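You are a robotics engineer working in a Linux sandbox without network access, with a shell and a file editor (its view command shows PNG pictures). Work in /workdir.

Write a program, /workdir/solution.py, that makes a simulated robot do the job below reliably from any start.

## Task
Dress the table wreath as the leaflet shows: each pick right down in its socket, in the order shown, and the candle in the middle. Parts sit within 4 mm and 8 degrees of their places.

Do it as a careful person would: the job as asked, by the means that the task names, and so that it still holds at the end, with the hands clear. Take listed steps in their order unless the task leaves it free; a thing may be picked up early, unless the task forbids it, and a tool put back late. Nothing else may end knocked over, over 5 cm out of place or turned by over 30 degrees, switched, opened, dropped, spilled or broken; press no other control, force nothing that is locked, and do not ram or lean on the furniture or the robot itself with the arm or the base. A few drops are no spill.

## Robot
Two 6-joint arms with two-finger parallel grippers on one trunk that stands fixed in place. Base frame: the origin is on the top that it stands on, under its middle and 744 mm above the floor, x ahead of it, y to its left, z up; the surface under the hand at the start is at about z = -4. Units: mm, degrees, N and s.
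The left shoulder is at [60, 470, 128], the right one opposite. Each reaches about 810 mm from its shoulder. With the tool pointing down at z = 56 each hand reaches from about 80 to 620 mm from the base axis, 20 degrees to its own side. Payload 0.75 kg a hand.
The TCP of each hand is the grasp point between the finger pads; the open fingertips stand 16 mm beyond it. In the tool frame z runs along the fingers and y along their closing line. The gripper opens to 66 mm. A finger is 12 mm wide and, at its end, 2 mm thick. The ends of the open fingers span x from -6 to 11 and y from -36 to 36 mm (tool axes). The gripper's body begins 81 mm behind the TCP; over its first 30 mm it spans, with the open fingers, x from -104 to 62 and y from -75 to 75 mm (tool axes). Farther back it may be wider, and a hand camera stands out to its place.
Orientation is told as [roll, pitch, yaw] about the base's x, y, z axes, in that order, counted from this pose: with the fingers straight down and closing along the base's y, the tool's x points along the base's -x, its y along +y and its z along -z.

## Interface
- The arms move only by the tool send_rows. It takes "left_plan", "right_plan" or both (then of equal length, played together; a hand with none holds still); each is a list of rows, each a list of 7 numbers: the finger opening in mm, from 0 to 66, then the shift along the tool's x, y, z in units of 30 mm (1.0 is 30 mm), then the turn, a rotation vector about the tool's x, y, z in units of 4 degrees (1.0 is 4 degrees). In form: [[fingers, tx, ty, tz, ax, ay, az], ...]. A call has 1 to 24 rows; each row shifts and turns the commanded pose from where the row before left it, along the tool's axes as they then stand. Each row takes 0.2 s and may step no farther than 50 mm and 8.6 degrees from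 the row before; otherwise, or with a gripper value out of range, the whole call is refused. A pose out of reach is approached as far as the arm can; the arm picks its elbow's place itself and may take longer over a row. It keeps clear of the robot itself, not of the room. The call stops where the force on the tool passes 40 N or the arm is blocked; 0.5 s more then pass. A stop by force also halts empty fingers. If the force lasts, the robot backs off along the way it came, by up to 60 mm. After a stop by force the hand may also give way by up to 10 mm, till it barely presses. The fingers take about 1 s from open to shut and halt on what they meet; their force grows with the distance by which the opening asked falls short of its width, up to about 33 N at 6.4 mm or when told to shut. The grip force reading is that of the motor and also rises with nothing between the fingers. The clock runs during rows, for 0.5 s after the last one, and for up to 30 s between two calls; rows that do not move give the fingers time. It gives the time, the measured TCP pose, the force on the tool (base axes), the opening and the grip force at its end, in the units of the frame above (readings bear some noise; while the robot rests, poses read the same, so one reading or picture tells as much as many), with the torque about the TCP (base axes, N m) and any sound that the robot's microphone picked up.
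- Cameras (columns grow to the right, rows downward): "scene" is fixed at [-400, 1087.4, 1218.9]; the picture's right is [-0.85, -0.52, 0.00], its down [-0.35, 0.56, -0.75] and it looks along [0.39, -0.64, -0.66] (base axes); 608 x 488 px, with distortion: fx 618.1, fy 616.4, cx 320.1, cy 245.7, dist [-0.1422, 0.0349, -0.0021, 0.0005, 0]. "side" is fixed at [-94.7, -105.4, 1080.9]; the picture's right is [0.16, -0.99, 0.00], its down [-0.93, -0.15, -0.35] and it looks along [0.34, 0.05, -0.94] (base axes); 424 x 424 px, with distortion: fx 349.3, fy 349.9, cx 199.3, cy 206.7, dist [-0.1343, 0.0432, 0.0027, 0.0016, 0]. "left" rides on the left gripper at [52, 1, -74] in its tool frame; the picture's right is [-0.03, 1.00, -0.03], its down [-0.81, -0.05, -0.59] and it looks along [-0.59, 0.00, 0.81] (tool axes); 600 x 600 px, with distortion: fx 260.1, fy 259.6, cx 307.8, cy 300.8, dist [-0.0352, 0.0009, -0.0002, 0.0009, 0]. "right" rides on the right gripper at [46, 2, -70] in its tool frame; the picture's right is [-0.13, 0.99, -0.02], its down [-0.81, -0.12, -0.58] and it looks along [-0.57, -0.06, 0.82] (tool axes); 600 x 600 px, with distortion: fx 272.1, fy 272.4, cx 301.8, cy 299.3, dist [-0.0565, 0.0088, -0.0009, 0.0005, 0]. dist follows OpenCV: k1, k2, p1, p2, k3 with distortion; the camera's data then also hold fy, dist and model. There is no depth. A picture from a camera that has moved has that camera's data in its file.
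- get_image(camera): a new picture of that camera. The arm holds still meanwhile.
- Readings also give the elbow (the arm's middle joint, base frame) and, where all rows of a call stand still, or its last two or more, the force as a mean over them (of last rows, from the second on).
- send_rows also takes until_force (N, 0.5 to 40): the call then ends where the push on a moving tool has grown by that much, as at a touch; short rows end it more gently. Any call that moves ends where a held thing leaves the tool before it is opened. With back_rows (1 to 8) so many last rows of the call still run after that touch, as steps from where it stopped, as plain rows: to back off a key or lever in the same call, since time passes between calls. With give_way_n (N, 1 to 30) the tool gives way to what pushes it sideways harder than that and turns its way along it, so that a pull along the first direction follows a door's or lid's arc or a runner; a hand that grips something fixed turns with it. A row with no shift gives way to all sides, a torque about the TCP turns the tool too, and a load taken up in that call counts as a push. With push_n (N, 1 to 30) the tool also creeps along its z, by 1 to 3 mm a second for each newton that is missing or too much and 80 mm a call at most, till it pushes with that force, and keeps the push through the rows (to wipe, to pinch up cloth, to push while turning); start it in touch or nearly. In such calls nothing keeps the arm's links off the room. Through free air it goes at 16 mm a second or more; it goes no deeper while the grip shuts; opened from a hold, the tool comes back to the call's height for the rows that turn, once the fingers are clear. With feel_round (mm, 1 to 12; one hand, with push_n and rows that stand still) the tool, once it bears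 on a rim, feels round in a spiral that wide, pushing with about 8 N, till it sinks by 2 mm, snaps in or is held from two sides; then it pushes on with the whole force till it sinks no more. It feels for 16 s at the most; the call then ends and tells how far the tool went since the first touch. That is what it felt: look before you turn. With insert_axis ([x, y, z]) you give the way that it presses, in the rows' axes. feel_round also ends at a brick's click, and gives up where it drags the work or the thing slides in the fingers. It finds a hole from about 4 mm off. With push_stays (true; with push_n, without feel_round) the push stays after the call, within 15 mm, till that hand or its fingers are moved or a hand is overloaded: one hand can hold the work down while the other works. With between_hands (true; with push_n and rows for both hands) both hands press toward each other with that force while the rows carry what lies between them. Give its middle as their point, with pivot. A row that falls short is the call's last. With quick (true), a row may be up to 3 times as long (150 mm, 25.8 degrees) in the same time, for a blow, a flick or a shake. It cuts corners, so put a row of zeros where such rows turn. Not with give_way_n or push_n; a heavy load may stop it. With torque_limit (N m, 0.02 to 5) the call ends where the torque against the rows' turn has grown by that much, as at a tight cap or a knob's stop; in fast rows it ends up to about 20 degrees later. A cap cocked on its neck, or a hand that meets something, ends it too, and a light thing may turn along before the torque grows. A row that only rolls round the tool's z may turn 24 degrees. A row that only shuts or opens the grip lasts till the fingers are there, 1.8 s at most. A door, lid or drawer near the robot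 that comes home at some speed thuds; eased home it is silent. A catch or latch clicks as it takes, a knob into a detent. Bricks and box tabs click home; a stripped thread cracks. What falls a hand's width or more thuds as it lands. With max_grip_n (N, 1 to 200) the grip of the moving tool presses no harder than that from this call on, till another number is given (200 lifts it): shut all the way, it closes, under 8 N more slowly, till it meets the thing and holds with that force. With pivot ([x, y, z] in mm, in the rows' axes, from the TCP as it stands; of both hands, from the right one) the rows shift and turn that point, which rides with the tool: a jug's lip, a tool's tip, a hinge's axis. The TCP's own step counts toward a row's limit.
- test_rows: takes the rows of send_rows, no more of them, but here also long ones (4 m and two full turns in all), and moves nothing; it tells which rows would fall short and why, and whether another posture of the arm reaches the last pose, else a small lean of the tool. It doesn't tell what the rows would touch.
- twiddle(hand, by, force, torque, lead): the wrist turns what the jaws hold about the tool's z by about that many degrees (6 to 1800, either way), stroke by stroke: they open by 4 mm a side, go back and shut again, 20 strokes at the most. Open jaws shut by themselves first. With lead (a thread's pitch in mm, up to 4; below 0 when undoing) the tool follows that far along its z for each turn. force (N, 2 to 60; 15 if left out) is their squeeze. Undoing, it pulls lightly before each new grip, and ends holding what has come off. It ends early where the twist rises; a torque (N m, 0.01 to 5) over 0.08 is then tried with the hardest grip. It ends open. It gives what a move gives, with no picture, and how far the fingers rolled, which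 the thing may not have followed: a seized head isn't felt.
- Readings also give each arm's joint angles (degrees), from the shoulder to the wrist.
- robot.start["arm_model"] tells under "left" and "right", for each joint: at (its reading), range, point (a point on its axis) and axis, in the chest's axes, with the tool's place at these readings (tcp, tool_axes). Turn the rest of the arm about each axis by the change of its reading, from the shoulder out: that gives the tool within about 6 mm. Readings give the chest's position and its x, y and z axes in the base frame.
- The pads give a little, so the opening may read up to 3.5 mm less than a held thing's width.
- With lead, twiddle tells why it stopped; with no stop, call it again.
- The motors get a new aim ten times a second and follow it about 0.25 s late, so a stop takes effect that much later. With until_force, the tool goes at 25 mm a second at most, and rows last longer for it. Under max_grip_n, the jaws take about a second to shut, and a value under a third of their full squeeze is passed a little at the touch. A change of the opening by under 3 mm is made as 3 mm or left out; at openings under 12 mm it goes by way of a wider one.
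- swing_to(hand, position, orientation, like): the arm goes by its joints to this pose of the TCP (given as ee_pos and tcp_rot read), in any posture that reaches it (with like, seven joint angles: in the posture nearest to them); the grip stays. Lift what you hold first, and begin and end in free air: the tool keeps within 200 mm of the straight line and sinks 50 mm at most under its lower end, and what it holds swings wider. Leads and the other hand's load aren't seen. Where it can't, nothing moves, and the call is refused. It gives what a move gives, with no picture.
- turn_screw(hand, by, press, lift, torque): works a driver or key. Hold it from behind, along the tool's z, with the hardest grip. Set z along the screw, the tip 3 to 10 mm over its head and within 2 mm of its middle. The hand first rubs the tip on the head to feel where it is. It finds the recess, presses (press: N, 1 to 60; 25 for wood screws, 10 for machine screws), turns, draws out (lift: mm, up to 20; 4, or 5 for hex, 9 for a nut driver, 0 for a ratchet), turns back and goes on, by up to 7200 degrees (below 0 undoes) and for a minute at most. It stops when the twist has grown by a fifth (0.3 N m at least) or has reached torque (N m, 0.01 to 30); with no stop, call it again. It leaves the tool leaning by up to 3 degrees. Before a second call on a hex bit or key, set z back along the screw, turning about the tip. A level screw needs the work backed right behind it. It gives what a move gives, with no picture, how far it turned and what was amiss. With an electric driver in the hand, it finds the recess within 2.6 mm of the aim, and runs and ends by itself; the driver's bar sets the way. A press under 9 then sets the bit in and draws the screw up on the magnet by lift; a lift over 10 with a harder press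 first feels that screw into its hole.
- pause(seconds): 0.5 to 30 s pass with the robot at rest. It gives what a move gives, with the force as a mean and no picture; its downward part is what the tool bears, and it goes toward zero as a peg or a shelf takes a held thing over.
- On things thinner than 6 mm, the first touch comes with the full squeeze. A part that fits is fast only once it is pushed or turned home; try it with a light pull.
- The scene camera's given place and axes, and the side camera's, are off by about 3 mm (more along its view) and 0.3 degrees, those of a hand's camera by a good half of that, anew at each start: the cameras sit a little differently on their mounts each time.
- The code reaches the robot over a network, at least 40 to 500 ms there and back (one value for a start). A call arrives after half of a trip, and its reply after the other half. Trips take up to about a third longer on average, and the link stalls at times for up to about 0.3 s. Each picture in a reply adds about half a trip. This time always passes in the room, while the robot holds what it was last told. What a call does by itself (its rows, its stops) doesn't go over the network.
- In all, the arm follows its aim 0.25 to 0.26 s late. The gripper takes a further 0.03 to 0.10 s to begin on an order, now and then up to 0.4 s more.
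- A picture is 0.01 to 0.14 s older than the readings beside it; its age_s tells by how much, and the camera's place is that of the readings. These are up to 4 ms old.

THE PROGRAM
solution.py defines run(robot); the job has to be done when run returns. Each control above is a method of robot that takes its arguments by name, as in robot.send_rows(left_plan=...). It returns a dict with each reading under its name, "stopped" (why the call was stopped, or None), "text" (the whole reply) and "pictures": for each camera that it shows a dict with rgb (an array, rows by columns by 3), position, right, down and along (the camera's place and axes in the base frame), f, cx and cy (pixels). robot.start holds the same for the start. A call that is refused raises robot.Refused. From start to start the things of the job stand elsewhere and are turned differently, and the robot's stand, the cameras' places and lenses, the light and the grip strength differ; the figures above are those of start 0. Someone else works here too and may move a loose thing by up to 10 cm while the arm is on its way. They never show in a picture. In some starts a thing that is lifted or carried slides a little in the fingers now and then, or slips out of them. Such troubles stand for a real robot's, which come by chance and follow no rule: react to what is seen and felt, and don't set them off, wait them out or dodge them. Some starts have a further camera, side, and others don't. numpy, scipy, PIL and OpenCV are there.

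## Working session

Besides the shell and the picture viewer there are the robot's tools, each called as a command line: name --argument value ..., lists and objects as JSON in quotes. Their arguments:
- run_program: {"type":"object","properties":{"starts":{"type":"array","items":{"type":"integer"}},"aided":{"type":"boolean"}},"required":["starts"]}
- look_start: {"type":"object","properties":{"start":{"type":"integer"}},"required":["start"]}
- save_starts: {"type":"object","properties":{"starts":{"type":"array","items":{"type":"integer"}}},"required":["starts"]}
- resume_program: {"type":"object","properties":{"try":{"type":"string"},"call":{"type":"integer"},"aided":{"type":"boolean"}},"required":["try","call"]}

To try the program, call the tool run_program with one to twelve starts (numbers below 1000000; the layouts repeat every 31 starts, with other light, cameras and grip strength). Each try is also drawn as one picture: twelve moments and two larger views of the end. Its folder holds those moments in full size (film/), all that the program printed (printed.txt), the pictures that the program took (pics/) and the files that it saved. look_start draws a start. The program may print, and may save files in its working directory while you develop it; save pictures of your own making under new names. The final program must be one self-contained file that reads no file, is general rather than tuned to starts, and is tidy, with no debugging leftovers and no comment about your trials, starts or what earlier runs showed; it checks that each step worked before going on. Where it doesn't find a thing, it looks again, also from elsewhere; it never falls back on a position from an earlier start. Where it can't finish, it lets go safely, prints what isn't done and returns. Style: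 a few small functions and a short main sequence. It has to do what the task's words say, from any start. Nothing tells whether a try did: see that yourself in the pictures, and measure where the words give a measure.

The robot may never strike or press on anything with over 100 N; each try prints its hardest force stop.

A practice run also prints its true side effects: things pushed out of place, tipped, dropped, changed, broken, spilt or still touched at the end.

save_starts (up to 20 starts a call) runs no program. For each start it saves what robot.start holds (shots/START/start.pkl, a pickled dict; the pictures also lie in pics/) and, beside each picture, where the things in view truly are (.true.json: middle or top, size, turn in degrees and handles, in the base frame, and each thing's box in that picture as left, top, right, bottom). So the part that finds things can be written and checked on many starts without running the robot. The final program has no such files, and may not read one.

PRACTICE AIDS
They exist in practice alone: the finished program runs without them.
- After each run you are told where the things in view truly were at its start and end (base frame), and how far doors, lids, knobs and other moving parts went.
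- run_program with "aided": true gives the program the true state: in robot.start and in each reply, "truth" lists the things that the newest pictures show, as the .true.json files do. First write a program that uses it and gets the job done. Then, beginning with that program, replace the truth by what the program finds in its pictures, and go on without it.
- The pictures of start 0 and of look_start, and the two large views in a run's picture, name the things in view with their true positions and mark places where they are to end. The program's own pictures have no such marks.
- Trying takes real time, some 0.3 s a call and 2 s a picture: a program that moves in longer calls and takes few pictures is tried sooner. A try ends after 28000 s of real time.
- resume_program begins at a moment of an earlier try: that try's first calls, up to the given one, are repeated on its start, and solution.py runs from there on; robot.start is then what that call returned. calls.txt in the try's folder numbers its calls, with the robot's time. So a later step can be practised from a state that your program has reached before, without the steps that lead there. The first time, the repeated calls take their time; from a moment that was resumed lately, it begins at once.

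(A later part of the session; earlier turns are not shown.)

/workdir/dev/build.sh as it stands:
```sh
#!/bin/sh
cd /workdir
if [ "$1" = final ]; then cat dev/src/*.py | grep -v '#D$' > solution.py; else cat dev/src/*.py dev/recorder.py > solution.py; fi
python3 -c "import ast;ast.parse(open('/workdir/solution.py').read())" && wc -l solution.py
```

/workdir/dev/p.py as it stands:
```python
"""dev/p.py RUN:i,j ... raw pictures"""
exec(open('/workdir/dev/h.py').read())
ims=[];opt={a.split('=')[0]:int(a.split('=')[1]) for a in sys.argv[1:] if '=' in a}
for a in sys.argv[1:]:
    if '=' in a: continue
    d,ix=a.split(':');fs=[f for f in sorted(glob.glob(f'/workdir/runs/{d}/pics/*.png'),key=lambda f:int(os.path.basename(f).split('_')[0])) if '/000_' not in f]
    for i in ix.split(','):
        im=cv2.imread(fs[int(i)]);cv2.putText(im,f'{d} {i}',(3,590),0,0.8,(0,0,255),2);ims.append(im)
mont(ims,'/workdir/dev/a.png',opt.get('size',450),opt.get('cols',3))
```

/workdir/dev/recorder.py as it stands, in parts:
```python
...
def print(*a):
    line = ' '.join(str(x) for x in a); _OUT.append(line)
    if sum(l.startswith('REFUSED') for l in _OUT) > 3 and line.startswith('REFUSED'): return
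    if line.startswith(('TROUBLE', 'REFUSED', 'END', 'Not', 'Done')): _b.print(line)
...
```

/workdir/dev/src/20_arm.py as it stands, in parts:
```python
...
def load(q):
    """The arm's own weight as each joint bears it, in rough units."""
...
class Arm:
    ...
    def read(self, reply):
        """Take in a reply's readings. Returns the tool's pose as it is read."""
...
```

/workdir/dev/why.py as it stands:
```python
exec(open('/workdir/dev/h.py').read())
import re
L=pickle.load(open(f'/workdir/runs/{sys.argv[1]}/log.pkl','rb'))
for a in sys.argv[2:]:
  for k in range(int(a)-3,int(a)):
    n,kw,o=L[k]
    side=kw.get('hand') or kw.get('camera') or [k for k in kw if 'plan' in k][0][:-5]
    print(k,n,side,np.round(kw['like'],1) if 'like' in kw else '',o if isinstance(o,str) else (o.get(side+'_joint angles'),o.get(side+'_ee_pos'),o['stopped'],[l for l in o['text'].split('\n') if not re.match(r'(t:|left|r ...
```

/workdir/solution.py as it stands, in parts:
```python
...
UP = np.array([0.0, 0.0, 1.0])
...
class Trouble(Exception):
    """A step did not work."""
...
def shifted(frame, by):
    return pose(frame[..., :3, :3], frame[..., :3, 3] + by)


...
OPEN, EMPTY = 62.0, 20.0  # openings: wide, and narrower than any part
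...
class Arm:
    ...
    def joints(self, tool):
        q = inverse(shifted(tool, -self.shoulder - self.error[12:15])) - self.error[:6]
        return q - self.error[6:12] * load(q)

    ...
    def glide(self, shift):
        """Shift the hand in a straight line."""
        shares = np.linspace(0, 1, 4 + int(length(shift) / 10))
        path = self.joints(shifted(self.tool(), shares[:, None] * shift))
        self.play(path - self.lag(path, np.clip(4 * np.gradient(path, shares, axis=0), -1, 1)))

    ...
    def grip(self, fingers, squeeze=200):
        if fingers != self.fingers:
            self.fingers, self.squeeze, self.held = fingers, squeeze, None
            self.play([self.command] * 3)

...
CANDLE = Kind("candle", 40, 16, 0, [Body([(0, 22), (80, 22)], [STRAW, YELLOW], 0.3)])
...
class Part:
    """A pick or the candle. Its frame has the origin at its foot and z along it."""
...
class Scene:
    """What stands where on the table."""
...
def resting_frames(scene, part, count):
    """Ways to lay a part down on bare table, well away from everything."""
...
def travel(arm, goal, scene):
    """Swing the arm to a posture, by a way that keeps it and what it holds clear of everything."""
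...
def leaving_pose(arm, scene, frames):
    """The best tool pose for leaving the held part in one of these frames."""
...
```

View /workdir/dev/a.png

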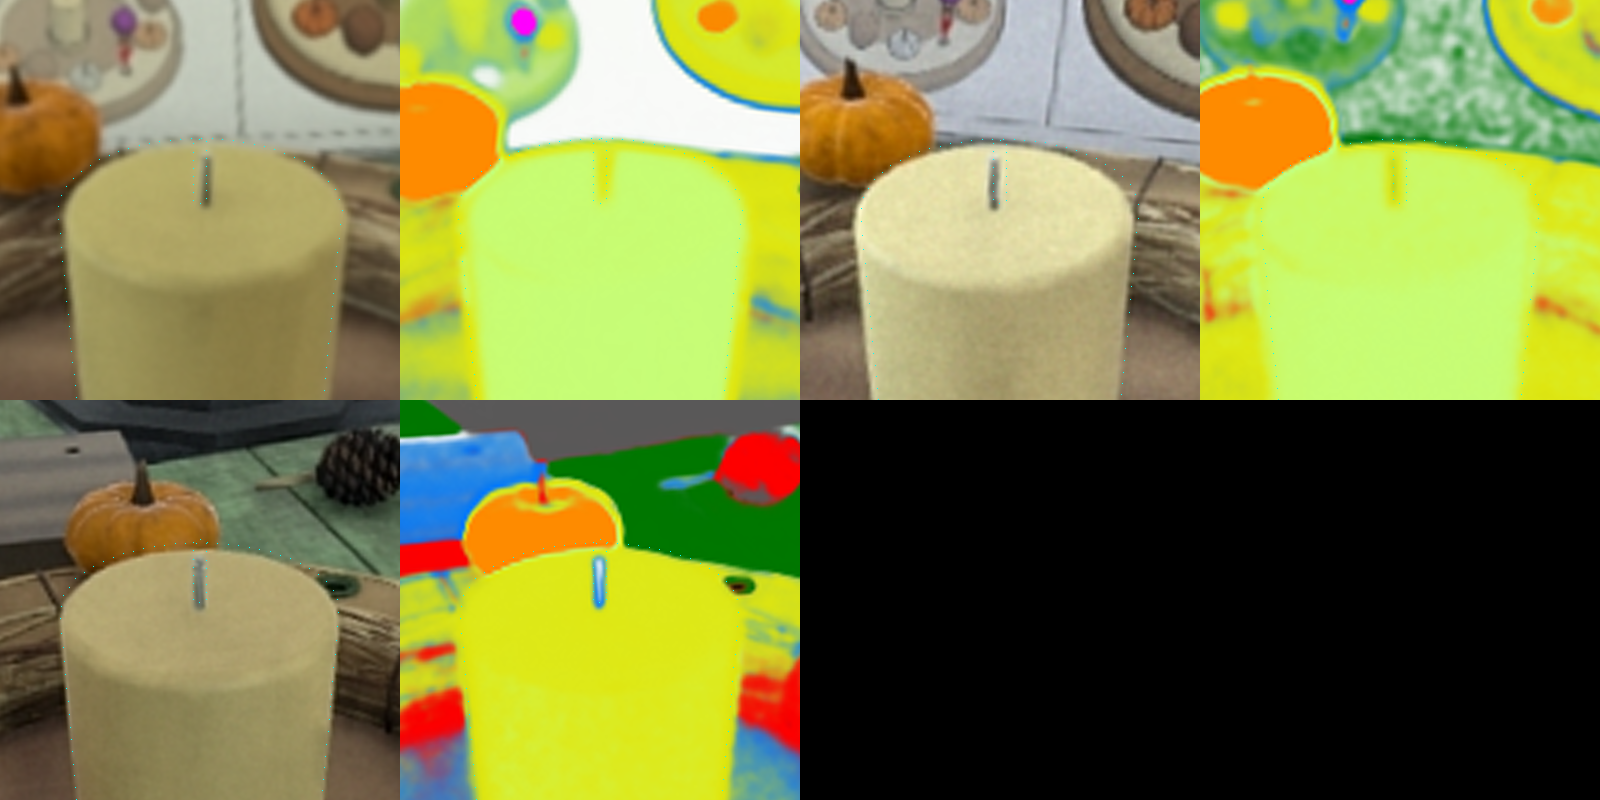

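```bash
cd /workdir && cat > dev/exp_drop.py <<'E'

_missing = Scene.missing
Scene.missing = lambda s: [k for k in _missing(s) if k is CANDLE]
_insert, _dropped = insert, []
def insert(arm, scene, place):
    if not _dropped:
        _dropped.append(1)
        held = arm.held
        arm.held = Part(CANDLE._replace(lying=50), held.scale, held.frame)
        tool = leaving_pose(arm, scene, resting_frames(scene, arm.held, 60))
        travel(arm, arm.joints(shifted(tool, 25 * UP)), scene)
        arm.grip(OPEN); arm.glide(80 * UP)
        raise Trouble("dropped on purpose")
    return _insert(arm, scene, place)
_survey, _n = survey, []
def survey(arms, before):
    _n.append(1)
    if len(_n) > 6: raise RuntimeError("enough")
    return _survey(arms, before)
E
sh dev/build.sh; cat dev/exp_drop.py >> solution.py
```

```text
1279 solution.py
```

run_program --starts '[209,212,216,214]'

```text
start 209: the program crashed; ended at 1104 s after 502 calls; force stops 0; side effects: none; picture: runs/026_start209/film.png
truly, at the start (base frame, mm): straw wreath middle [353.0, -5.0, 18.0], turned -95.0 degrees; pumpkin pick middle [67.0, 286.0, 26.0], turned -173.0 degrees; pine cone pick middle [239.0, -313.0, 38.0], turned -48.0 degrees; gourd pick middle [520.0, 255.0, 31.0], turned -48.0 degrees; heather pick middle [413.0, -200.0, 6.0], turned -3.0 degrees; pumpkin pick middle [442.0, 186.0, 29.0], turned 12.0 degrees; pine cone pick middle [162.0, -243.0, 38.0], turned -116.0 degrees; gourd pick middle [449.0, 262.0, 31.0], turned 34.0 degrees; heather pick middle [511.0, 177.0, 43.0], turned -176.0 degrees; pumpkin pick middle [383.0, -333.0, 26.0], turned -53.0 degrees; pine cone pick middle [169.0, -319.0, 38.0], turned 32.0 degrees; gourd pick middle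 [151.0, 134.0, 27.0], turned -63.0 degrees; heather pick middle [235.0, -235.0, 43.0], turned -5.0 degrees; pillar candle middle [192.0, -389.0, 32.0], turned 133.0 degrees; pick holder middle [236.0, -275.0, 7.0], turned -85.0 degrees; pick holder middle [446.0, 224.0, 7.0], turned -96.0 degrees
truly, at the end (base frame, mm): straw wreath middle [353.0, -5.0, 18.0], turned -95.0 degrees; pumpkin pick middle [67.0, 286.0, 26.0], turned -173.0 degrees; pine cone pick middle [239.0, -313.0, 38.0], turned -48.0 degrees; gourd pick middle [520.0, 255.0, 31.0], turned -48.0 degrees; heather pick middle [413.0, -200.0, 6.0], turned -3.0 degrees; pumpkin pick middle [442.0, 186.0, 29.0], turned 12.0 degrees; pine cone pick middle [162.0, -243.0, 38.0], turned -116.0 degrees; gourd pick middle [449.0, 262.0, 31.0], turned 34.0 degrees; heather pick middle [511.0, 177.0, 43.0], turned -176.0 degrees; pumpkin pick middle [383.0, -333.0, 26.0], turned -53.0 degrees; pine cone pick middle [169.0, -319.0, 38.0], turned 32.0 degrees; gourd pick middle [151.0, 134.0, 27.0], turned -63.0 degrees; heather pick middle [235.0, -235.0, 43.0], turned -5.0 degrees; pillar candle middle [68.0, -38.0, 15.0], turned -12.0 degrees; pick holder middle [236.0, -275.0, 7.0], turned -85.0 degrees; pick holder middle [446.0, 224.0, 7.0], turned -96.0 degrees
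TROUBLE 96 dropped on purpose
TROUBLE 176 the candle is not where it was
TROUBLE 257 the candle is not where it was
TROUBLE 339 the candle is not where it was
TROUBLE 419 the candle is not where it was
TROUBLE 500 the candle is not where it was
Traceback (most recent call last):
  File "solution.py", line 1276, in run
    try: _run(REC)
         ~~~~^^^^^
  File "solution.py", line 1225, in run
    scene = survey(arms, scene)
  File "solution.py", line 1297, in survey
    if len(_n) > 6: raise RuntimeError("enough")
                    ^^^^^^^^^^^^^^^^^^^^^^^^^^^^
RuntimeError: enough

start 212: the program crashed; ended at 894 s after 543 calls; force stops 0; side effects: none; picture: runs/026_start212/film.png
truly, at the start (base frame, mm): straw wreath middle [328.0, -96.0, 23.0], turned -101.0 degrees; pumpkin pick middle [202.0, -394.0, 31.0], turned 176.0 degrees; pine cone pick middle [425.0, -446.0, 43.0], turned 96.0 degrees; gourd pick middle [354.0, -432.0, 36.0], turned 166.0 degrees; heather pick middle [439.0, -368.0, 49.0], turned 19.0 degrees; pumpkin pick middle [359.0, 132.0, 35.0], turned -154.0 degrees; pine cone pick middle [371.0, 207.0, 43.0], turned -99.0 degrees; gourd pick middle [411.0, 323.0, 32.0], turned -86.0 degrees; heather pick middle [518.0, 187.0, 11.0], turned -6.0 degrees; pumpkin pick middle [287.0, 143.0, 35.0], turned 27.0 degrees; pine cone pick middle [551.0, 268.0, 15.0], turned -79.0 degrees; gourd pick middle [283.0, -419.0, 36.0], turned -19.0 degrees; heather pick middle [370.0, -355.0, 49.0], turned -21.0 degrees; pillar candle middle [91.0, -273.0, 38.0], turned 16.0 degrees; pick holder middle [361.0, -394.0, 12.0], turned -101.0 degrees; pick holder middle [365.0, 169.0, 12.0], turned -100.0 degrees
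truly, at the end (base frame, mm): straw wreath middle [328.0, -96.0, 23.0], turned -101.0 degrees; pumpkin pick middle [202.0, -394.0, 31.0], turned 176.0 degrees; pine cone pick middle [425.0, -446.0, 43.0], turned 96.0 degrees; gourd pick middle [354.0, -432.0, 36.0], turned 166.0 degrees; heather pick middle [439.0, -368.0, 49.0], turned 19.0 degrees; pumpkin pick middle [359.0, 132.0, 35.0], turned -154.0 degrees; pine cone pick middle [371.0, 207.0, 43.0], turned -99.0 degrees; gourd pick middle [411.0, 323.0, 32.0], turned -86.0 degrees; heather pick middle [518.0, 187.0, 11.0], turned -6.0 degrees; pumpkin pick middle [287.0, 143.0, 35.0], turned 27.0 degrees; pine cone pick middle [551.0, 268.0, 15.0], turned -79.0 degrees; gourd pick middle [283.0, -419.0, 36.0], turned -19.0 degrees; heather pick middle [370.0, -355.0, 49.0], turned -21.0 degrees; pillar candle middle [328.0, -96.0, 57.0], turned 40.0 degrees; pick holder middle [361.0, -394.0, 12.0], turned -101.0 degrees; pick holder middle [365.0, 169.0, 12.0], turned -100.0 degrees
TROUBLE 95 dropped on purpose
TROUBLE 173 the candle is not where it was
TROUBLE 253 the candle is not where it was
TROUBLE 333 the candle is not where it was
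TROUBLE 423 the candle is not where it was
Traceback (most recent call last):
  File "solution.py", line 1276, in run
    try: _run(REC)
         ~~~~^^^^^
  File "solution.py", line 1225, in run
    scene = survey(arms, scene)
  File "solution.py", line 1297, in survey
    if len(_n) > 6: raise RuntimeError("enough")
                    ^^^^^^^^^^^^^^^^^^^^^^^^^^^^
RuntimeError: enough

start 216: the program ran to its end; ended at 479 s after 283 calls; force stops 0; side effects: none; picture: runs/026_start216/film.png
truly, at the start (base frame, mm): straw wreath middle [271.0, -55.0, 23.0], turned -108.0 degrees; pumpkin pick middle [191.0, -500.0, 31.0], turned -164.0 degrees; pine cone pick middle [88.0, -271.0, 15.0], turned -129.0 degrees; gourd pick middle [337.0, -367.0, 36.0], turned 10.0 degrees; heather pick middle [357.0, -292.0, 48.0], turned 32.0 degrees; pumpkin pick middle [343.0, 259.0, 35.0], turned 15.0 degrees; pine cone pick middle [187.0, 220.0, 43.0], turned -8.0 degrees; gourd pick middle [78.0, -91.0, 32.0], turned -14.0 degrees; heather pick middle [397.0, 148.0, 11.0], turned 163.0 degrees; pumpkin pick middle [255.0, 203.0, 35.0], turned 165.0 degrees; pine cone pick middle [274.0, 276.0, 43.0], turned -86.0 degrees; gourd pick middle [268.0, -350.0, 36.0], turned -71.0 degrees; heather pick middle [289.0, -275.0, 48.0], turned -24.0 degrees; pillar candle middle [379.0, 370.0, 38.0], turned -110.0 degrees; leaflet middle [590.0, -14.0, 133.0], turned -106.0 degrees; pick holder middle [265.0, 240.0, 12.0], turned -104.0 degrees
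truly, at the end (base frame, mm): straw wreath middle [271.0, -55.0, 23.0], turned -108.0 degrees; pumpkin pick middle [191.0, -500.0, 31.0], turned -164.0 degrees; pine cone pick middle [88.0, -271.0, 15.0], turned -129.0 degrees; gourd pick middle [337.0, -367.0, 36.0], turned 10.0 degrees; heather pick middle [357.0, -292.0, 48.0], turned 32.0 degrees; pumpkin pick middle [343.0, 259.0, 35.0], turned 15.0 degrees; pine cone pick middle [187.0, 220.0, 43.0], turned -8.0 degrees; gourd pick middle [78.0, -91.0, 32.0], turned -14.0 degrees; heather pick middle [397.0, 148.0, 11.0], turned 163.0 degrees; pumpkin pick middle [255.0, 203.0, 35.0], turned 165.0 degrees; pine cone pick middle [274.0, 276.0, 43.0], turned -86.0 degrees; gourd pick middle [268.0, -350.0, 36.0], turned -71.0 degrees; heather pick middle [289.0, -275.0, 48.0], turned -24.0 degrees; pillar candle middle [271.0, -55.0, 56.0], turned 134.0 degrees; pick holder middle [277.0, -313.0, 12.0], turned -104.0 degrees; pick holder middle [265.0, 240.0, 12.0], turned -104.0 degrees
TROUBLE 95 dropped on purpose
Done: the wreath is dressed.

start 214: the program crashed; ended at 1035 s after 692 calls; force stops 0; side effects: none; picture: runs/026_start214/film.png
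truly, at the start (base frame, mm): straw wreath middle [387.0, 83.0, 17.0], turned -85.0 degrees; pumpkin pick middle [137.0, 338.0, 24.0], turned -144.0 degrees; pine cone pick middle [317.0, -332.0, 36.0], turned -117.0 degrees; gourd pick middle [379.0, 268.0, 30.0], turned -80.0 degrees; heather pick middle [516.0, -134.0, 4.0], turned 18.0 degrees; pumpkin pick middle [445.0, 349.0, 28.0], turned -99.0 degrees; pine cone pick middle [374.0, 344.0, 36.0], turned 32.0 degrees; gourd pick middle [243.0, -247.0, 26.0], turned 84.0 degrees; heather pick middle [450.0, 276.0, 42.0], turned -166.0 degrees; pumpkin pick middle [527.0, -233.0, 24.0], turned 76.0 degrees; pine cone pick middle [372.0, -287.0, 36.0], turned 159.0 degrees; gourd pick middle [201.0, 263.0, 26.0], turned 72.0 degrees; heather pick middle [324.0, -231.0, 42.0], turned 29.0 degrees; pillar candle middle [181.0, -362.0, 31.0], turned -172.0 degrees; pick holder middle [376.0, 306.0, 6.0], turned -86.0 degrees; pick holder middle [348.0, -257.0, 6.0], turned -51.0 degrees
truly, at the end (base frame, mm): straw wreath middle [387.0, 83.0, 17.0], turned -85.0 degrees; pumpkin pick middle [137.0, 338.0, 24.0], turned -144.0 degrees; pine cone pick middle [317.0, -332.0, 36.0], turned -117.0 degrees; gourd pick middle [379.0, 268.0, 30.0], turned -80.0 degrees; heather pick middle [516.0, -134.0, 4.0], turned 18.0 degrees; pumpkin pick middle [445.0, 349.0, 28.0], turned -99.0 degrees; pine cone pick middle [374.0, 344.0, 36.0], turned 32.0 degrees; gourd pick middle [243.0, -247.0, 26.0], turned 84.0 degrees; heather pick middle [450.0, 276.0, 42.0], turned -166.0 degrees; pumpkin pick middle [527.0, -233.0, 24.0], turned 76.0 degrees; pine cone pick middle [372.0, -287.0, 36.0], turned 159.0 degrees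; gourd pick middle [201.0, 263.0, 26.0], turned 72.0 degrees; heather pick middle [324.0, -231.0, 42.0], turned 29.0 degrees; pillar candle middle [387.0, 84.0, 50.0], turned 122.0 degrees; pick holder middle [376.0, 306.0, 6.0], turned -86.0 degrees; pick holder middle [348.0, -257.0, 6.0], turned -51.0 degrees
TROUBLE 96 dropped on purpose
TROUBLE 174 the candle is not where it was
TROUBLE 255 the candle is not where it was
TROUBLE 356 stopped in row 4 (left hand): the held thing left the tool; the commanded pose is now the measured one
TROUBLE 449 stopped in row 4 (left hand): the held thing left the tool; the commanded pose is now the measured one
Traceback (most recent call last):
  File "solution.py", line 1276, in run
    try: _run(REC)
         ~~~~^^^^^
  File "solution.py", line 1225, in run
    scene = survey(arms, scene)
  File "solution.py", line 1297, in survey
    if len(_n) > 6: raise RuntimeError("enough")
                    ^^^^^^^^^^^^^^^^^^^^^^^^^^^^
RuntimeError: enough
```

```bash
cd /workdir && sh dev/build.sh; for s in 209 212 216 214; do echo == $s; grep -v -E "step \[|found (pum|gou|pin|hea)|Trouble|white|route" runs/026_start$s/out.txt | sed -n '/on purpose/,$p' | cut -c1-170; done
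```

```text
1279 solution.py
== 209
TROUBLE 96 dropped on purpose
  found candle [([73.0, -17.0, -6.0], 5, 0.57)]
  costs [[4.4]]
MOVE candle right -> 12 lean 39 cost 4 call 168
    close [-0.1  1.3  0. ] [ 0.1 -0.1  1. ] 0.34 
TROUBLE 176 the candle is not where it was
  found candle [([73.0, -16.0, -7.0], 6, 0.51), ([76.0, -22.0, 39.0], 8, 0.35), ([66.0, -54.0, 33.0], 5, 0.38), ([251.0, -20.0, 52.0], 41, 0.27), ([423.0, 58.0, 39.0], 44
  costs [[5.3]]
MOVE candle left -> 12 lean 39 cost 5 call 250
    close [-5.3 -4.2  1.9] [ 0.3 -0.   1. ] 0.37 
TROUBLE 257 the candle is not where it was
  found candle [([73.0, -17.0, -7.0], 5, 0.51), ([353.0, -2.0, 66.0], 2, 0.26), ([76.0, -44.0, 39.0], 55, 0.39), ([247.0, -21.0, 48.0], 21, 0.27), ([421.0, 54.0, 44.0], 5
  costs [[10.3]]
MOVE candle right -> 12 lean 39 cost 10 call 331
    close [3.1 0.4 2. ] [ 0.2 -0.3  0.9] 0.31 
TROUBLE 339 the candle is not where it was
  found candle [([353.0, -2.0, 65.0], 1, 0.26), ([75.0, -22.0, 38.0], 6, 0.37), ([66.0, -55.0, 34.0], 3, 0.36), ([248.0, -20.0, 51.0], 25, 0.28), ([422.0, 57.0, 43.0], 48
  costs [[5.7]]
MOVE candle left -> 12 lean 46 cost 6 call 413
    close [-1.7 -1.7 -6.7] [0.2 0.  1. ] 0.35 
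TROUBLE 419 the candle is not where it was
  found candle [([78.0, -26.0, 36.0], 35, 0.36), ([353.0, -2.0, 65.0], 1, 0.27), ([66.0, -54.0, 34.0], 4, 0.37), ([248.0, -19.0, 50.0], 25, 0.28), ([274.0, -69.0, 46.0], 
  costs [[8.1]]
MOVE candle right -> 12 lean 46 cost 8 call 493
    close [-0.3  5.6 -1.2] [-0.3 -0.9  0.3] 0.33 
TROUBLE 500 the candle is not where it was
wall 770 cpu 159
== 212
TROUBLE 95 dropped on purpose
  found candle [([160.0, 28.0, -0.0], 34, 0.51), ([172.0, 48.0, 48.0], 45, 0.28), ([136.0, 68.0, 22.0], 90, 0.37), ([287.0, -195.0, 55.0], 54, 0.25)]
  costs [[4.8]]
MOVE candle left -> 12 lean 33 cost 5 call 167
    close [ 2.2 11.3 13. ] [-0.7  0.7  0.3] 0.36 
TROUBLE 173 the candle is not where it was
  found candle [([160.0, 25.0, -1.0], 33, 0.53), ([147.0, 53.0, -0.0], 13, 0.51), ([163.0, 50.0, 43.0], 49, 0.37)]
  costs [[8.0]]
MOVE candle right -> 12 lean 33 cost 8 call 246
    close [ 4.1  0.3 -4.1] [ 0.4 -0.   0.9] 0.37 
TROUBLE 253 the candle is not where it was
  found candle [([159.0, 27.0, -1.0], 35, 0.53), ([147.0, 55.0, 2.0], 3, 0.47), ([165.0, 50.0, 42.0], 52, 0.36), ([286.0, -195.0, 57.0], 53, 0.27), ([394.0, -175.0, 31.0]
  costs [[13.9]]
MOVE candle left -> 12 lean 46 cost 14 call 326
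    close [-2.5  6.8 14.9] [-0.4  0.9  0.3] 0.39 
TROUBLE 333 the candle is not where it was
  found candle [([159.0, 27.0, -1.0], 36, 0.58)]
  costs [[18.9]]
MOVE candle right -> 12 lean 27 cost 19 call 406
    close [ 4.8 14.5  0.7] [ 0.4 -0.6  0.7] 0.47 
  costs [[9.8]]
MOVE candle left -> 12 lean 33 cost 10 call 415
    close [-3.2 -0.5 17.7] [-0.7  0.7 -0. ] 0.36 
TROUBLE 423 the candle is not where it was
  found candle [([159.0, 42.0, 22.0], 91, 0.9)]
  costs [[6.5]]
MOVE candle left -> 12 lean 46 cost 7 call 497
    close [-0.2 -1.7 -0.4] [-0.7  0.7  0. ] 0.94 
    at [-0.4 -0.3  0.1] 0.95
    gripped 43.17174780652134
      held [14.7  0.5 14.2] [41.8  0.5 41.6] moved [-0.8  0.7 -0. ] 0.9  pic148
      follow [ 1  2  9 10] [0.4 0.2 0. ] 0.0 [0.7 0.5 0.4 0.5]
      held [14.7  0.5 14.2] [41.7  0.6 41.6] moved [-0.1  0.1  0. ] 0.77  pic149
      held [15.2  0.5 14.6] [43.1  0.5 41. ] moved [ 1.4  0.  -0.5] 0.8  pic150
    left [0.  0.4 0.1] [-0.  0.  1.] 0.79 
wall 715 cpu 157
== 216
TROUBLE 95 dropped on purpose
  found candle [([443.0, 234.0, 37.0], 1, 0.87)]
  costs [[1.3]]
MOVE candle left -> 12 lean 33 cost 1 call 167
    close [-0.2 -0.6 -1. ] [ 0. -0.  1.] 0.88 
    at [-1.   0.3  0.4] 0.91
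    gripped 43.0182130995337
      held [11.7  0.7 16.9] [32.3  0.2 48.6] moved [ 0.3  0.4 -0.7] 0.82  pic50
      follow [0 1 5 6] [-0.8 -0.2  0. ] 0.1 [0.8 0.6 0.8 0.6]
      held [11.9  0.6 16.7] [32.4  0.3 48.5] moved [ 0.1  0.1 -0. ] 0.71  pic51
      held [12.4  0.6 16.3] [33.1  0.2 48. ] moved [ 0.8 -0.  -0.6] 0.63  pic52
    left [-0.6 -0.1 -0.4] [0. 0. 1.] 0.73 
  found candle [([275.0, -50.0, 56.0], 0, 0.69)]
Done: the wreath is dressed.
wall 382 cpu 75
== 214
TROUBLE 96 dropped on purpose
  found candle [([267.0, -80.0, -3.0], 10, 0.36), ([254.0, -37.0, -6.0], 17, 0.34), ([331.0, 180.0, 46.0], 23, 0.27), ([474.0, 116.0, 41.0], 48, 0.26), ([416.0, 187.0, 28
  costs [[4.0]]
MOVE candle left -> 12 lean 33 cost 4 call 168
    close [ 8.1  0.7 -3.8] [0.4 0.1 0.9] 0.37 
TROUBLE 174 the candle is not where it was
  found candle [([367.0, 192.0, 28.0], 85, 0.35), ([265.0, -80.0, -4.0], 3, 0.38), ([260.0, -40.0, -9.0], 8, 0.39), ([252.0, -62.0, 39.0], 43, 0.26), ([285.0, 47.0, 47.0]
  costs [[4.0]]
MOVE candle left -> 12 lean 33 cost 4 call 248
    close [ 4.8 -6.   0.3] [-0.4  0.2  0.9] 0.38 
TROUBLE 255 the candle is not where it was
  found candle [([258.0, -57.0, -1.0], 39, 0.44), ([470.0, 124.0, 45.0], 38, 0.29), ([474.0, 60.0, 42.0], 50, 0.33), ([407.0, 185.0, 36.0], 68, 0.31), ([456.0, 158.0, 32.
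  costs [[4.2]]
MOVE candle left -> 12 lean 33 cost 4 call 328
    close [-2.5  5.6 -7. ] [0.  0.4 0.9] 0.46 
  costs [[5.5]]
MOVE candle left -> 12 lean 27 cost 6 call 336
    close [ 3.4  3.7 -1.3] [-0.1  0.3  1. ] 0.43 
    at [-2.9 -2.5  0.1] 0.36
    gripped 45.88877377529263
      held [11.2  0.5 19.2] [43.7 -3.3 38.5] moved [ 18.2  -1.5 -21.2] 0.34  pic100
TROUBLE 356 stopped in row 4 (left hand): the held thing left the tool; the commanded pose is now the measured one
  found candle [([235.0, -110.0, 29.0], 0, 0.85)]
  costs [[2.3]]
MOVE candle left -> 12 lean 33 cost 2 call 432
    close [ 0.1 -0.9  1.9] [0. 0. 1.] 0.89 
    at [-0.5 -0.2 -0.4] 0.9
    gripped 43.047037784620834
TROUBLE 449 stopped in row 4 (left hand): the held thing left the tool; the commanded pose is now the measured one
  found candle [([166.0, -124.0, 30.0], 0, 0.84)]
  costs [[2.6]]
MOVE candle right -> 12 lean 33 cost 3 call 525
    close [0.3 0.4 0. ] [0. 0. 1.] 0.84 
    at [-0.3  0.7 -0.7] 0.81
    gripped 42.94178830348484
      held [11.   0.8 17.5] [30.6  1.4 50. ] moved [-1.3  0.6  1.3] 0.85  pic151
      follow [3 4 8] [ 0.5 -0.1  0. ] 0.07 [0.1 0.2 0.1]
      held [13.2  0.6 18.7] [35.5  1.4 49.5] moved [ 4.8  0.  -0.5] 0.49  pic152
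      held [12.   0.7 17.3] [32.6  0.7 49.2] moved [ 1.9 -0.6 -0.8] 0.51  pic153
      follow [1 2 5 6] [ 0.4 -0.3  0. ] -0.1 [0.3 0.4 0.1 0.4]
      held [13.3  0.8 17.8] [35.6  0.8 48.6] moved [ 3.1  0.1 -0.7] 0.36  pic154
      RETRY 2.8 view [0.54, 0.19, -0.82] pic155
      held [13.6  0.7 16.8] [34.   0.9 48.8] moved [ 1.4  0.1 -0.4] 0.52  pic156
      follow [1 2 5 6] [0.1 0.5 0. ] -0.04 [0.4 0.5 0.2 0.5]
      held [15.2  0.6 17.6] [38.   0.9 48. ] moved [ 4.   0.  -0.8] 0.35  pic157
      RETRY 1.1 view [0.53, 0.22, -0.81] pic158
      held [13.9  0.7 17. ] [35.6  0.6 48.2] moved [ 1.6 -0.3 -0.6] 0.52  pic159
      follow [1 2 5 6] [ 0.2 -0.4  0. ] 0.03 [0.4 0.4 0.1 0.5]
      held [14.5  0.8 18.2] [36.7  0.6 49. ] moved [ 1.1 -0.   0.9] 0.41  pic160
      RETRY -14.3 view [0.55, 0.22, -0.8] pic161
      held [15.4  0.4 18.9] [38.7 -0.2 49. ] moved [ 3.1 -0.8  0.8] 0.42  pic162
      follow [1 2 5 6] [-0.   0.1  0. ] 0.0 [0.5 0.7 0.2 0.5]
      held [16.4  0.7 20.2] [40.6 -0.  49.5] moved [1.9 0.1 0.6] 0.34  pic163
      RETRY 4.3 view [0.58, 0.17, -0.79] pic164
      held [16.4  0.6 19.4] [38.9  0.5 49.9] moved [0.3 0.7 1. ] 0.61  pic165
      follow [1 2 5 6] [-0.7 -0.2  0. ] 0.02 [0.2 0.4 0.1 0.2]
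      held [17.3  0.6 20. ] [40.2  0.6 50.3] moved [1.3 0.1 0.4] 0.41  pic166
      RETRY -1.5 view [0.59, 0.14, -0.8] pic167
      held [27.2  0.6 32.7] [49.2  0.4 63.8] moved [10.2 -0.1 13.8] 0.86  pic168
      follow [1 2 5 6] [0.1 0.  0. ] -0.01 [0.1 0.  0.3 0.1]
      held [27.4  0.6 32.8] [49.2  0.4 64. ] moved [-0.  -0.   0.2] 0.7  pic169
      held [27.4  0.6 32.8] [50.1  0.4 63.3] moved [ 0.9 -0.  -0.5] 0.78  pic170
    left [-0.6 -0.1  0.5] [-0.  0.  1.] 0.7 
wall 832 cpu 166
```

```bash
cd /workdir && python dev/p.py 026_start209:47,48 026_start212:47,145 026_start214:47,99,100,125,151,152,157,168 size=380 cols=4; python dev/why.py 026_start214 356 449 | cut -c1-250
```

```text
353 swing_to left [ 78.1  44.5   0.   42.1 -23.6  79.3 108.9] ([77.9, 47.9, 0.0, 41.5, -23.0, 79.9, 108.5], [260.8, -100.1, 107.2], None, [])
354 get_image left  (None, None, None, [])
355 send_rows left  ([77.8, 40.5, 0.0, 40.0, -22.8, 80.4, 108.3], [261.0, -99.3, 193.0], 'stopped in row 4 (left hand): the held thing left the tool; the commanded pose is now the measured one', ['heard: thud', 'stopped in row 4 (left hand): the held
446 send_rows left  ([77.5, 36.3, 0.0, 75.7, -18.7, 35.6, 32.8], [229.4, -120.4, 59.2], None, [])
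447 send_rows left  ([77.4, 33.7, 0.0, 71.1, -15.2, 43.0, 28.3], [228.3, -121.1, 104.3], None, [])
448 send_rows left  ([78.9, 29.4, 0.0, 70.0, 2.3, 46.7, 34.8], [170.9, -126.2, 145.7], 'stopped in row 4 (left hand): the held thing left the tool; the commanded pose is now the measured one', ['stopped in row 4 (left hand): the held thing left the t
```

View /workdir/dev/a.png

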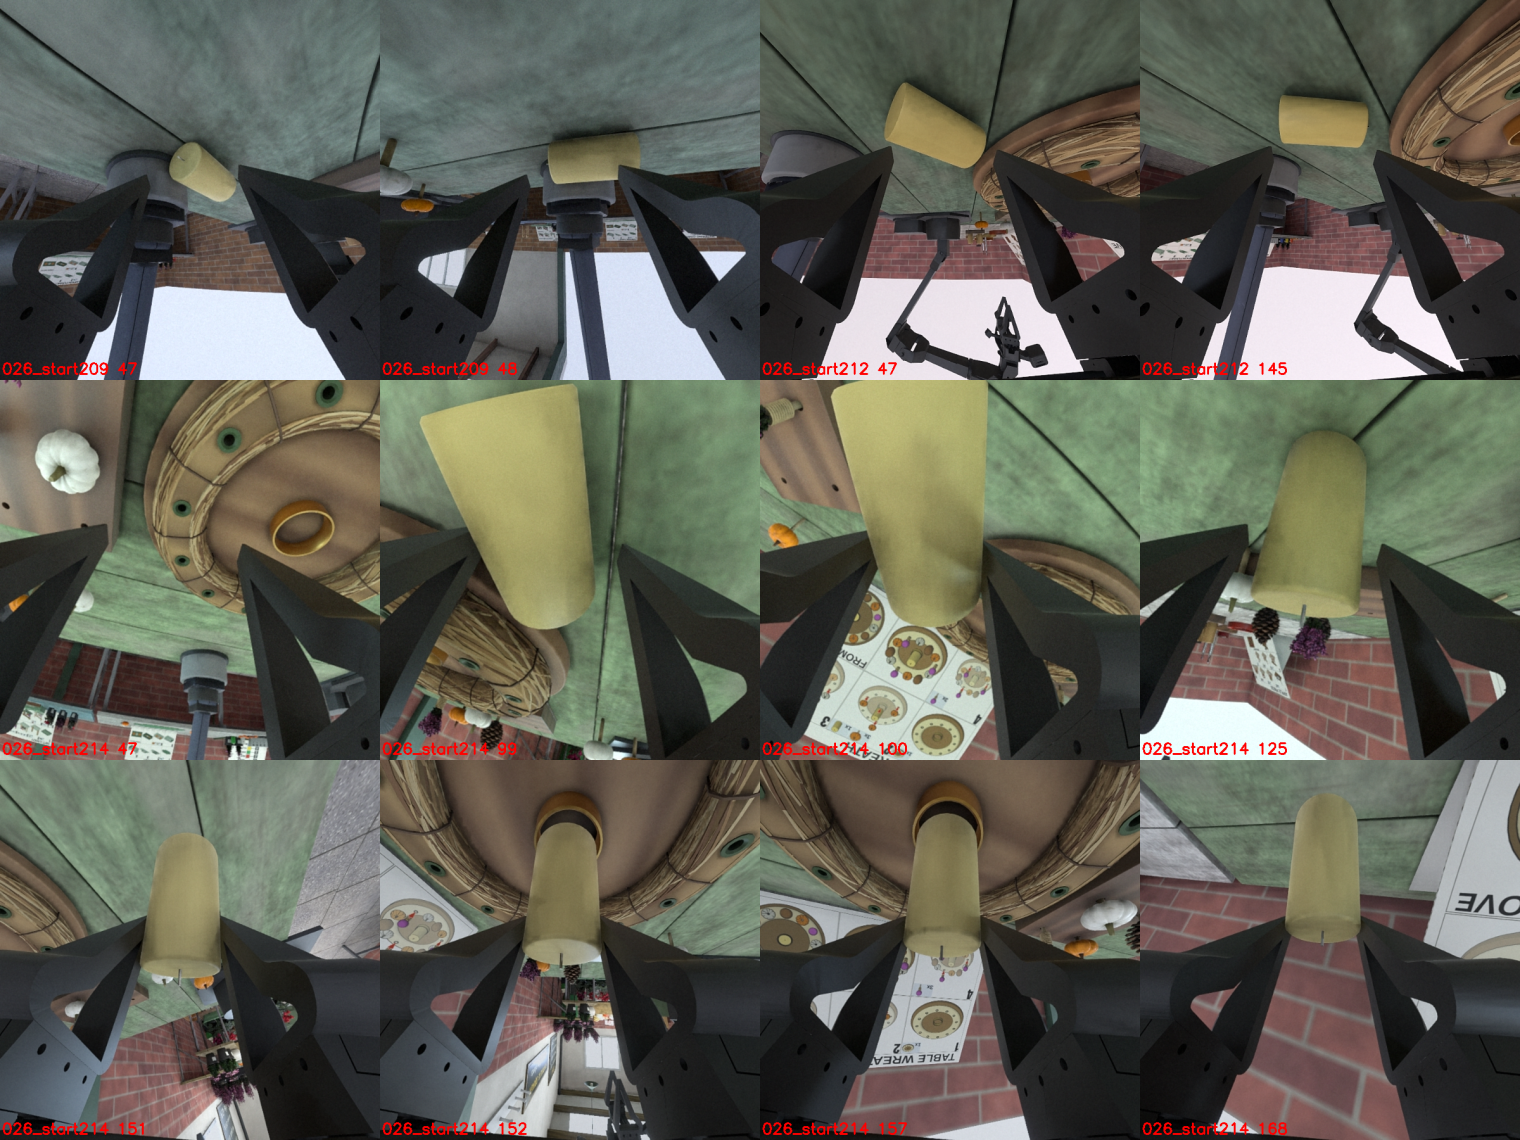

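```bash
cd /workdir && python - <<'E'
import glob,re
for f in sorted(glob.glob('runs/01[89]_*/out.txt')+glob.glob('runs/02[0-5]_*/out.txt')):
    s=open(f).read();row=''
    for blk in s.split('MOVE ')[1:]:
        H=[[float(x) for x in m.split()] for m in re.findall(r'held \[([^\]]*)\]',blk)]
        mv=[sum(float(x)**2 for x in m.split())**.5 for m in re.findall(r'moved \[([^\]]*)\]',blk)]
        pl=[float(x) for x in re.findall(r'moved \[[^\]]*\] ([\d.]+)',blk)]
        if H:
            d=max(sum((a-b)**2 for a,b in zip(h,H[0]))**.5 for h in H)
            if d>2.5 or (blk[:2]=='ca' and mv[0]>3): row+=f' {blk[:2]} d{d:.0f} m{mv[0]:.0f} p{pl[0]} n{len(H)};'
        if 'left the tool' in blk: row+=f' {blk[:2]} DROP;'
    print(f[5:-8],row)
E
grep -A60 "call 525" runs/026_start214/out.txt | head -90 | cut -c1-120; python - <<'E'
import pickle
L=pickle.load(open('/workdir/runs/026_start214/log.pkl','rb'))
for k in list(range(443,450))+list(range(536,560)):
    n,kw,o=L[k]
    s='left' if k<500 else 'right'
    if n!='get_image': print(k,n,o['t'],round(o[s+'_opening'],1),o[s+'_finger_force'],end=' | ')
E
```

```text
018_start12  ca d2 m3 p0.73 n3;
018_start3  he DROP;
018_start32 
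018_start36  pu d3 m5 p0.72 n5; pi d3 m1 p0.81 n5; he d8 m5 p0.69 n9;
018_start38 
018_start51  pu d7 m4 p0.72 n9; pu d3 m0 p0.82 n7;
019_start15  ca d3 m2 p0.7 n8; pi d5 m8 p0.6 n5; he d3 m1 p0.59 n7;
019_start27 
019_start31  he d3 m4 p0.7 n5;
019_start34  pi d3 m5 p0.74 n9; he d3 m3 p0.62 n5;
019_start4 
019_start43  pi d3 m6 p0.61 n5; pi d3 m1 p0.75 n7; he d5 m11 p0.73 n5;
019_start8 
019_start82 
020_start101  he d4 m3 p0.68 n5; he DROP;
020_start105  he d4 m3 p0.66 n5;
020_start113  he d5 m8 p0.57 n7;
020_start120 
020_start133 
020_start142 
020_start149 
020_start157  he d5 m4 p0.69 n5;
021_start168  ca d0 m4 p0.82 n3; go d3 m4 p0.72 n5; he DROP;
021_start172 
021_start177 
023_start192  go d3 m1 p0.57 n5;
023_start196 
023_start197 
023_start200 
023_start202 
023_start205  pi d3 m2 p0.43 n5;
023_start210  he d3 m5 p0.65 n5; he DROP;
025_start207 
025_start209 
025_start212  he d5 m6 p0.64 n7;
025_start214  go d3 m2 p0.75 n5;
025_start215  pi d3 m4 p0.71 n5; he d6 m3 p0.65 n11;
025_start216 
025_start236  he d5 m4 p0.65 n5;
025_start241  he d3 m6 p0.66 n5;
MOVE candle right -> 12 lean 33 cost 3 call 525
    close [0.3 0.4 0. ] [0. 0. 1.] 0.84 
      step [-0.3  0.   0.5] 
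      step [-0.3  0.2  0.2] 
      step [-0.3  0.   0.2] 
      step [-0.2  0.5 -0.6] 
    at [-0.3  0.7 -0.7] 0.81
      step [ 0.4 -0.9 -0.1] 
    gripped 42.94178830348484
      route 15 8.2 20
      held [11.   0.8 17.5] [30.6  1.4 50. ] moved [-1.3  0.6  1.3] 0.85  pic151
      route 15 12.0 20
      step [-1.7 -1.  -5.2] 
      step [ 0.1 -1.8 -1.8] 
      step [ 0.2 -0.1 -0.2] 
      follow [3 4 8] [ 0.5 -0.1  0. ] 0.07 [0.1 0.2 0.1]
      held [13.2  0.6 18.7] [35.5  1.4 49.5] moved [ 4.8  0.  -0.5] 0.49  pic152
      held [12.   0.7 17.3] [32.6  0.7 49.2] moved [ 1.9 -0.6 -0.8] 0.51  pic153
      step [-1.1 -1.5 -3.1] 
      step [ 0.1  0.  -0.8] 
      step [1.4 1.  2.3] 
      follow [1 2 5 6] [ 0.4 -0.3  0. ] -0.1 [0.3 0.4 0.1 0.4]
      held [13.3  0.8 17.8] [35.6  0.8 48.6] moved [ 3.1  0.1 -0.7] 0.36  pic154
      step [0.6 0.4 1.6] 
      step [-0.7  0.3 -1. ] 
      step [-0.   0.2  0.6] 
      step [-0.4 -0.5 -1.3] 
      step [0.1 0.1 0.2] 
      step [-0.4  0.6  1.3] [2.2 4.1 2.8]
      step [-0.3  0.4 -0.7] [1.2 2.3 1.4]
      step [0.9 1.  0.7] [ 4.3 11.7  9.7]
      step [1.1 0.8 2.2] [ 3.9 10.8 11.7]
      step [1.3 1.  4.4] [ 3.4  8.8 12.9]
      step [-0.3  0.2  0.1] [ -8.1 -15.6  -2.3]
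      RETRY 2.8 view [0.54, 0.19, -0.82] pic155
      held [13.6  0.7 16.8] [34.   0.9 48.8] moved [ 1.4  0.1 -0.4] 0.52  pic156
      step [0.1 0.4 3.3] 
      step [0.  0.6 2. ] 
      step [-0.3  0.1 -0.3] 
      follow [1 2 5 6] [0.1 0.5 0. ] -0.04 [0.4 0.5 0.2 0.5]
      held [15.2  0.6 17.6] [38.   0.9 48. ] moved [ 4.   0.  -0.8] 0.35  pic157
      step [-0.   0.   0.8] 
      step [-0.4  0.3 -0.4] 
      step [-0.8 -0.3 -4.3] 
      step [-0.9 -0.4 -3. ] 
      step [-0.7  0.  -0.7] 
      step [-0.1  1.3 -3. ] 
      step [ 0.1  0.7 -0.4] [ 5.9 14.3  0.4]
      step [0.1 0.7 1.1] [ 3.  11.7  7.4]
      step [0.4 0.9 2.5] [ 2.2 10.6  7.9]
      step [0.1 0.1 0.4] [ 3.2 12.4  8.2]
      RETRY 1.1 view [0.53, 0.22, -0.81] pic158
      held [13.9  0.7 17. ] [35.6  0.6 48.2] moved [ 1.6 -0.3 -0.6] 0.52  pic159
      step [ 0.7 -0.9 -0.4] 
      step [-0.6  0.5  0.8] 
      step [ 0.6 -0.5  0.2] 
      follow [1 2 5 6] [ 0.2 -0.4  0. ] 0.03 [0.4 0.4 0.1 0.5]
      held [14.5  0.8 18.2] [36.7  0.6 49. ] moved [ 1.1 -0.   0.9] 0.41  pic160
      step [1.4 1.9 4.8] 
      step [2.3 2.2 8. ] 
      step [ 1.8  2.4 10.5] 
443 swing_to 718.9 61.6 0.1 | 445 swing_to 719.9 61.6 0.2 | 446 send_rows 722.0 40.9 15.5 | 447 send_rows 724.4 40.9 15.5 | 448 send_rows 727.2 8.4 0.0 | 449 send_rows 728.7 20.8 0.1 | 537 swing_to 861.6 61.8 0.0 | 538 send_rows 863.6 40.8 15.6 | 539 send_rows 866.0 40.8 15.5 | 540 send_rows 869.7 40.8 16.0 | 541 send_rows 872.9 40.8 16.5 | 542 swing_to 873.7 40.8 15.7 | 544 send_rows 878.0 40.8 16.1 | 545 send_rows 881.6 40.9 15.3 | 546 swing_to 882.4 40.8 16.2 | 547 swing_to 883.2 40.8 16.2 | 548 swing_to 884.0 40.8 15.9 | 549 swing_to 884.8 40.8 15.6 | 550 swing_to 885.5 40.8 16.3 | 552 send_rows 890.0 40.8 16.0 | 553 swing_to 890.8 40.8 15.5 | 555 send_rows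 896.3 40.8 15.4 | 556 swing_to 897.0 40.8 16.3 | 557 swing_to 897.8 40.8 16.2 | 558 swing_to 898.6 40.8 15.7 | 559 swing_to 899.4 40.8 15.7 | 
```

```bash
cd /workdir && cp -r dev/src /tmp/src_026 && python dev/p.py 026_start212:145,146,147,148 026_start209:47,72 size=520 cols=3
```

```text
(no output)
```

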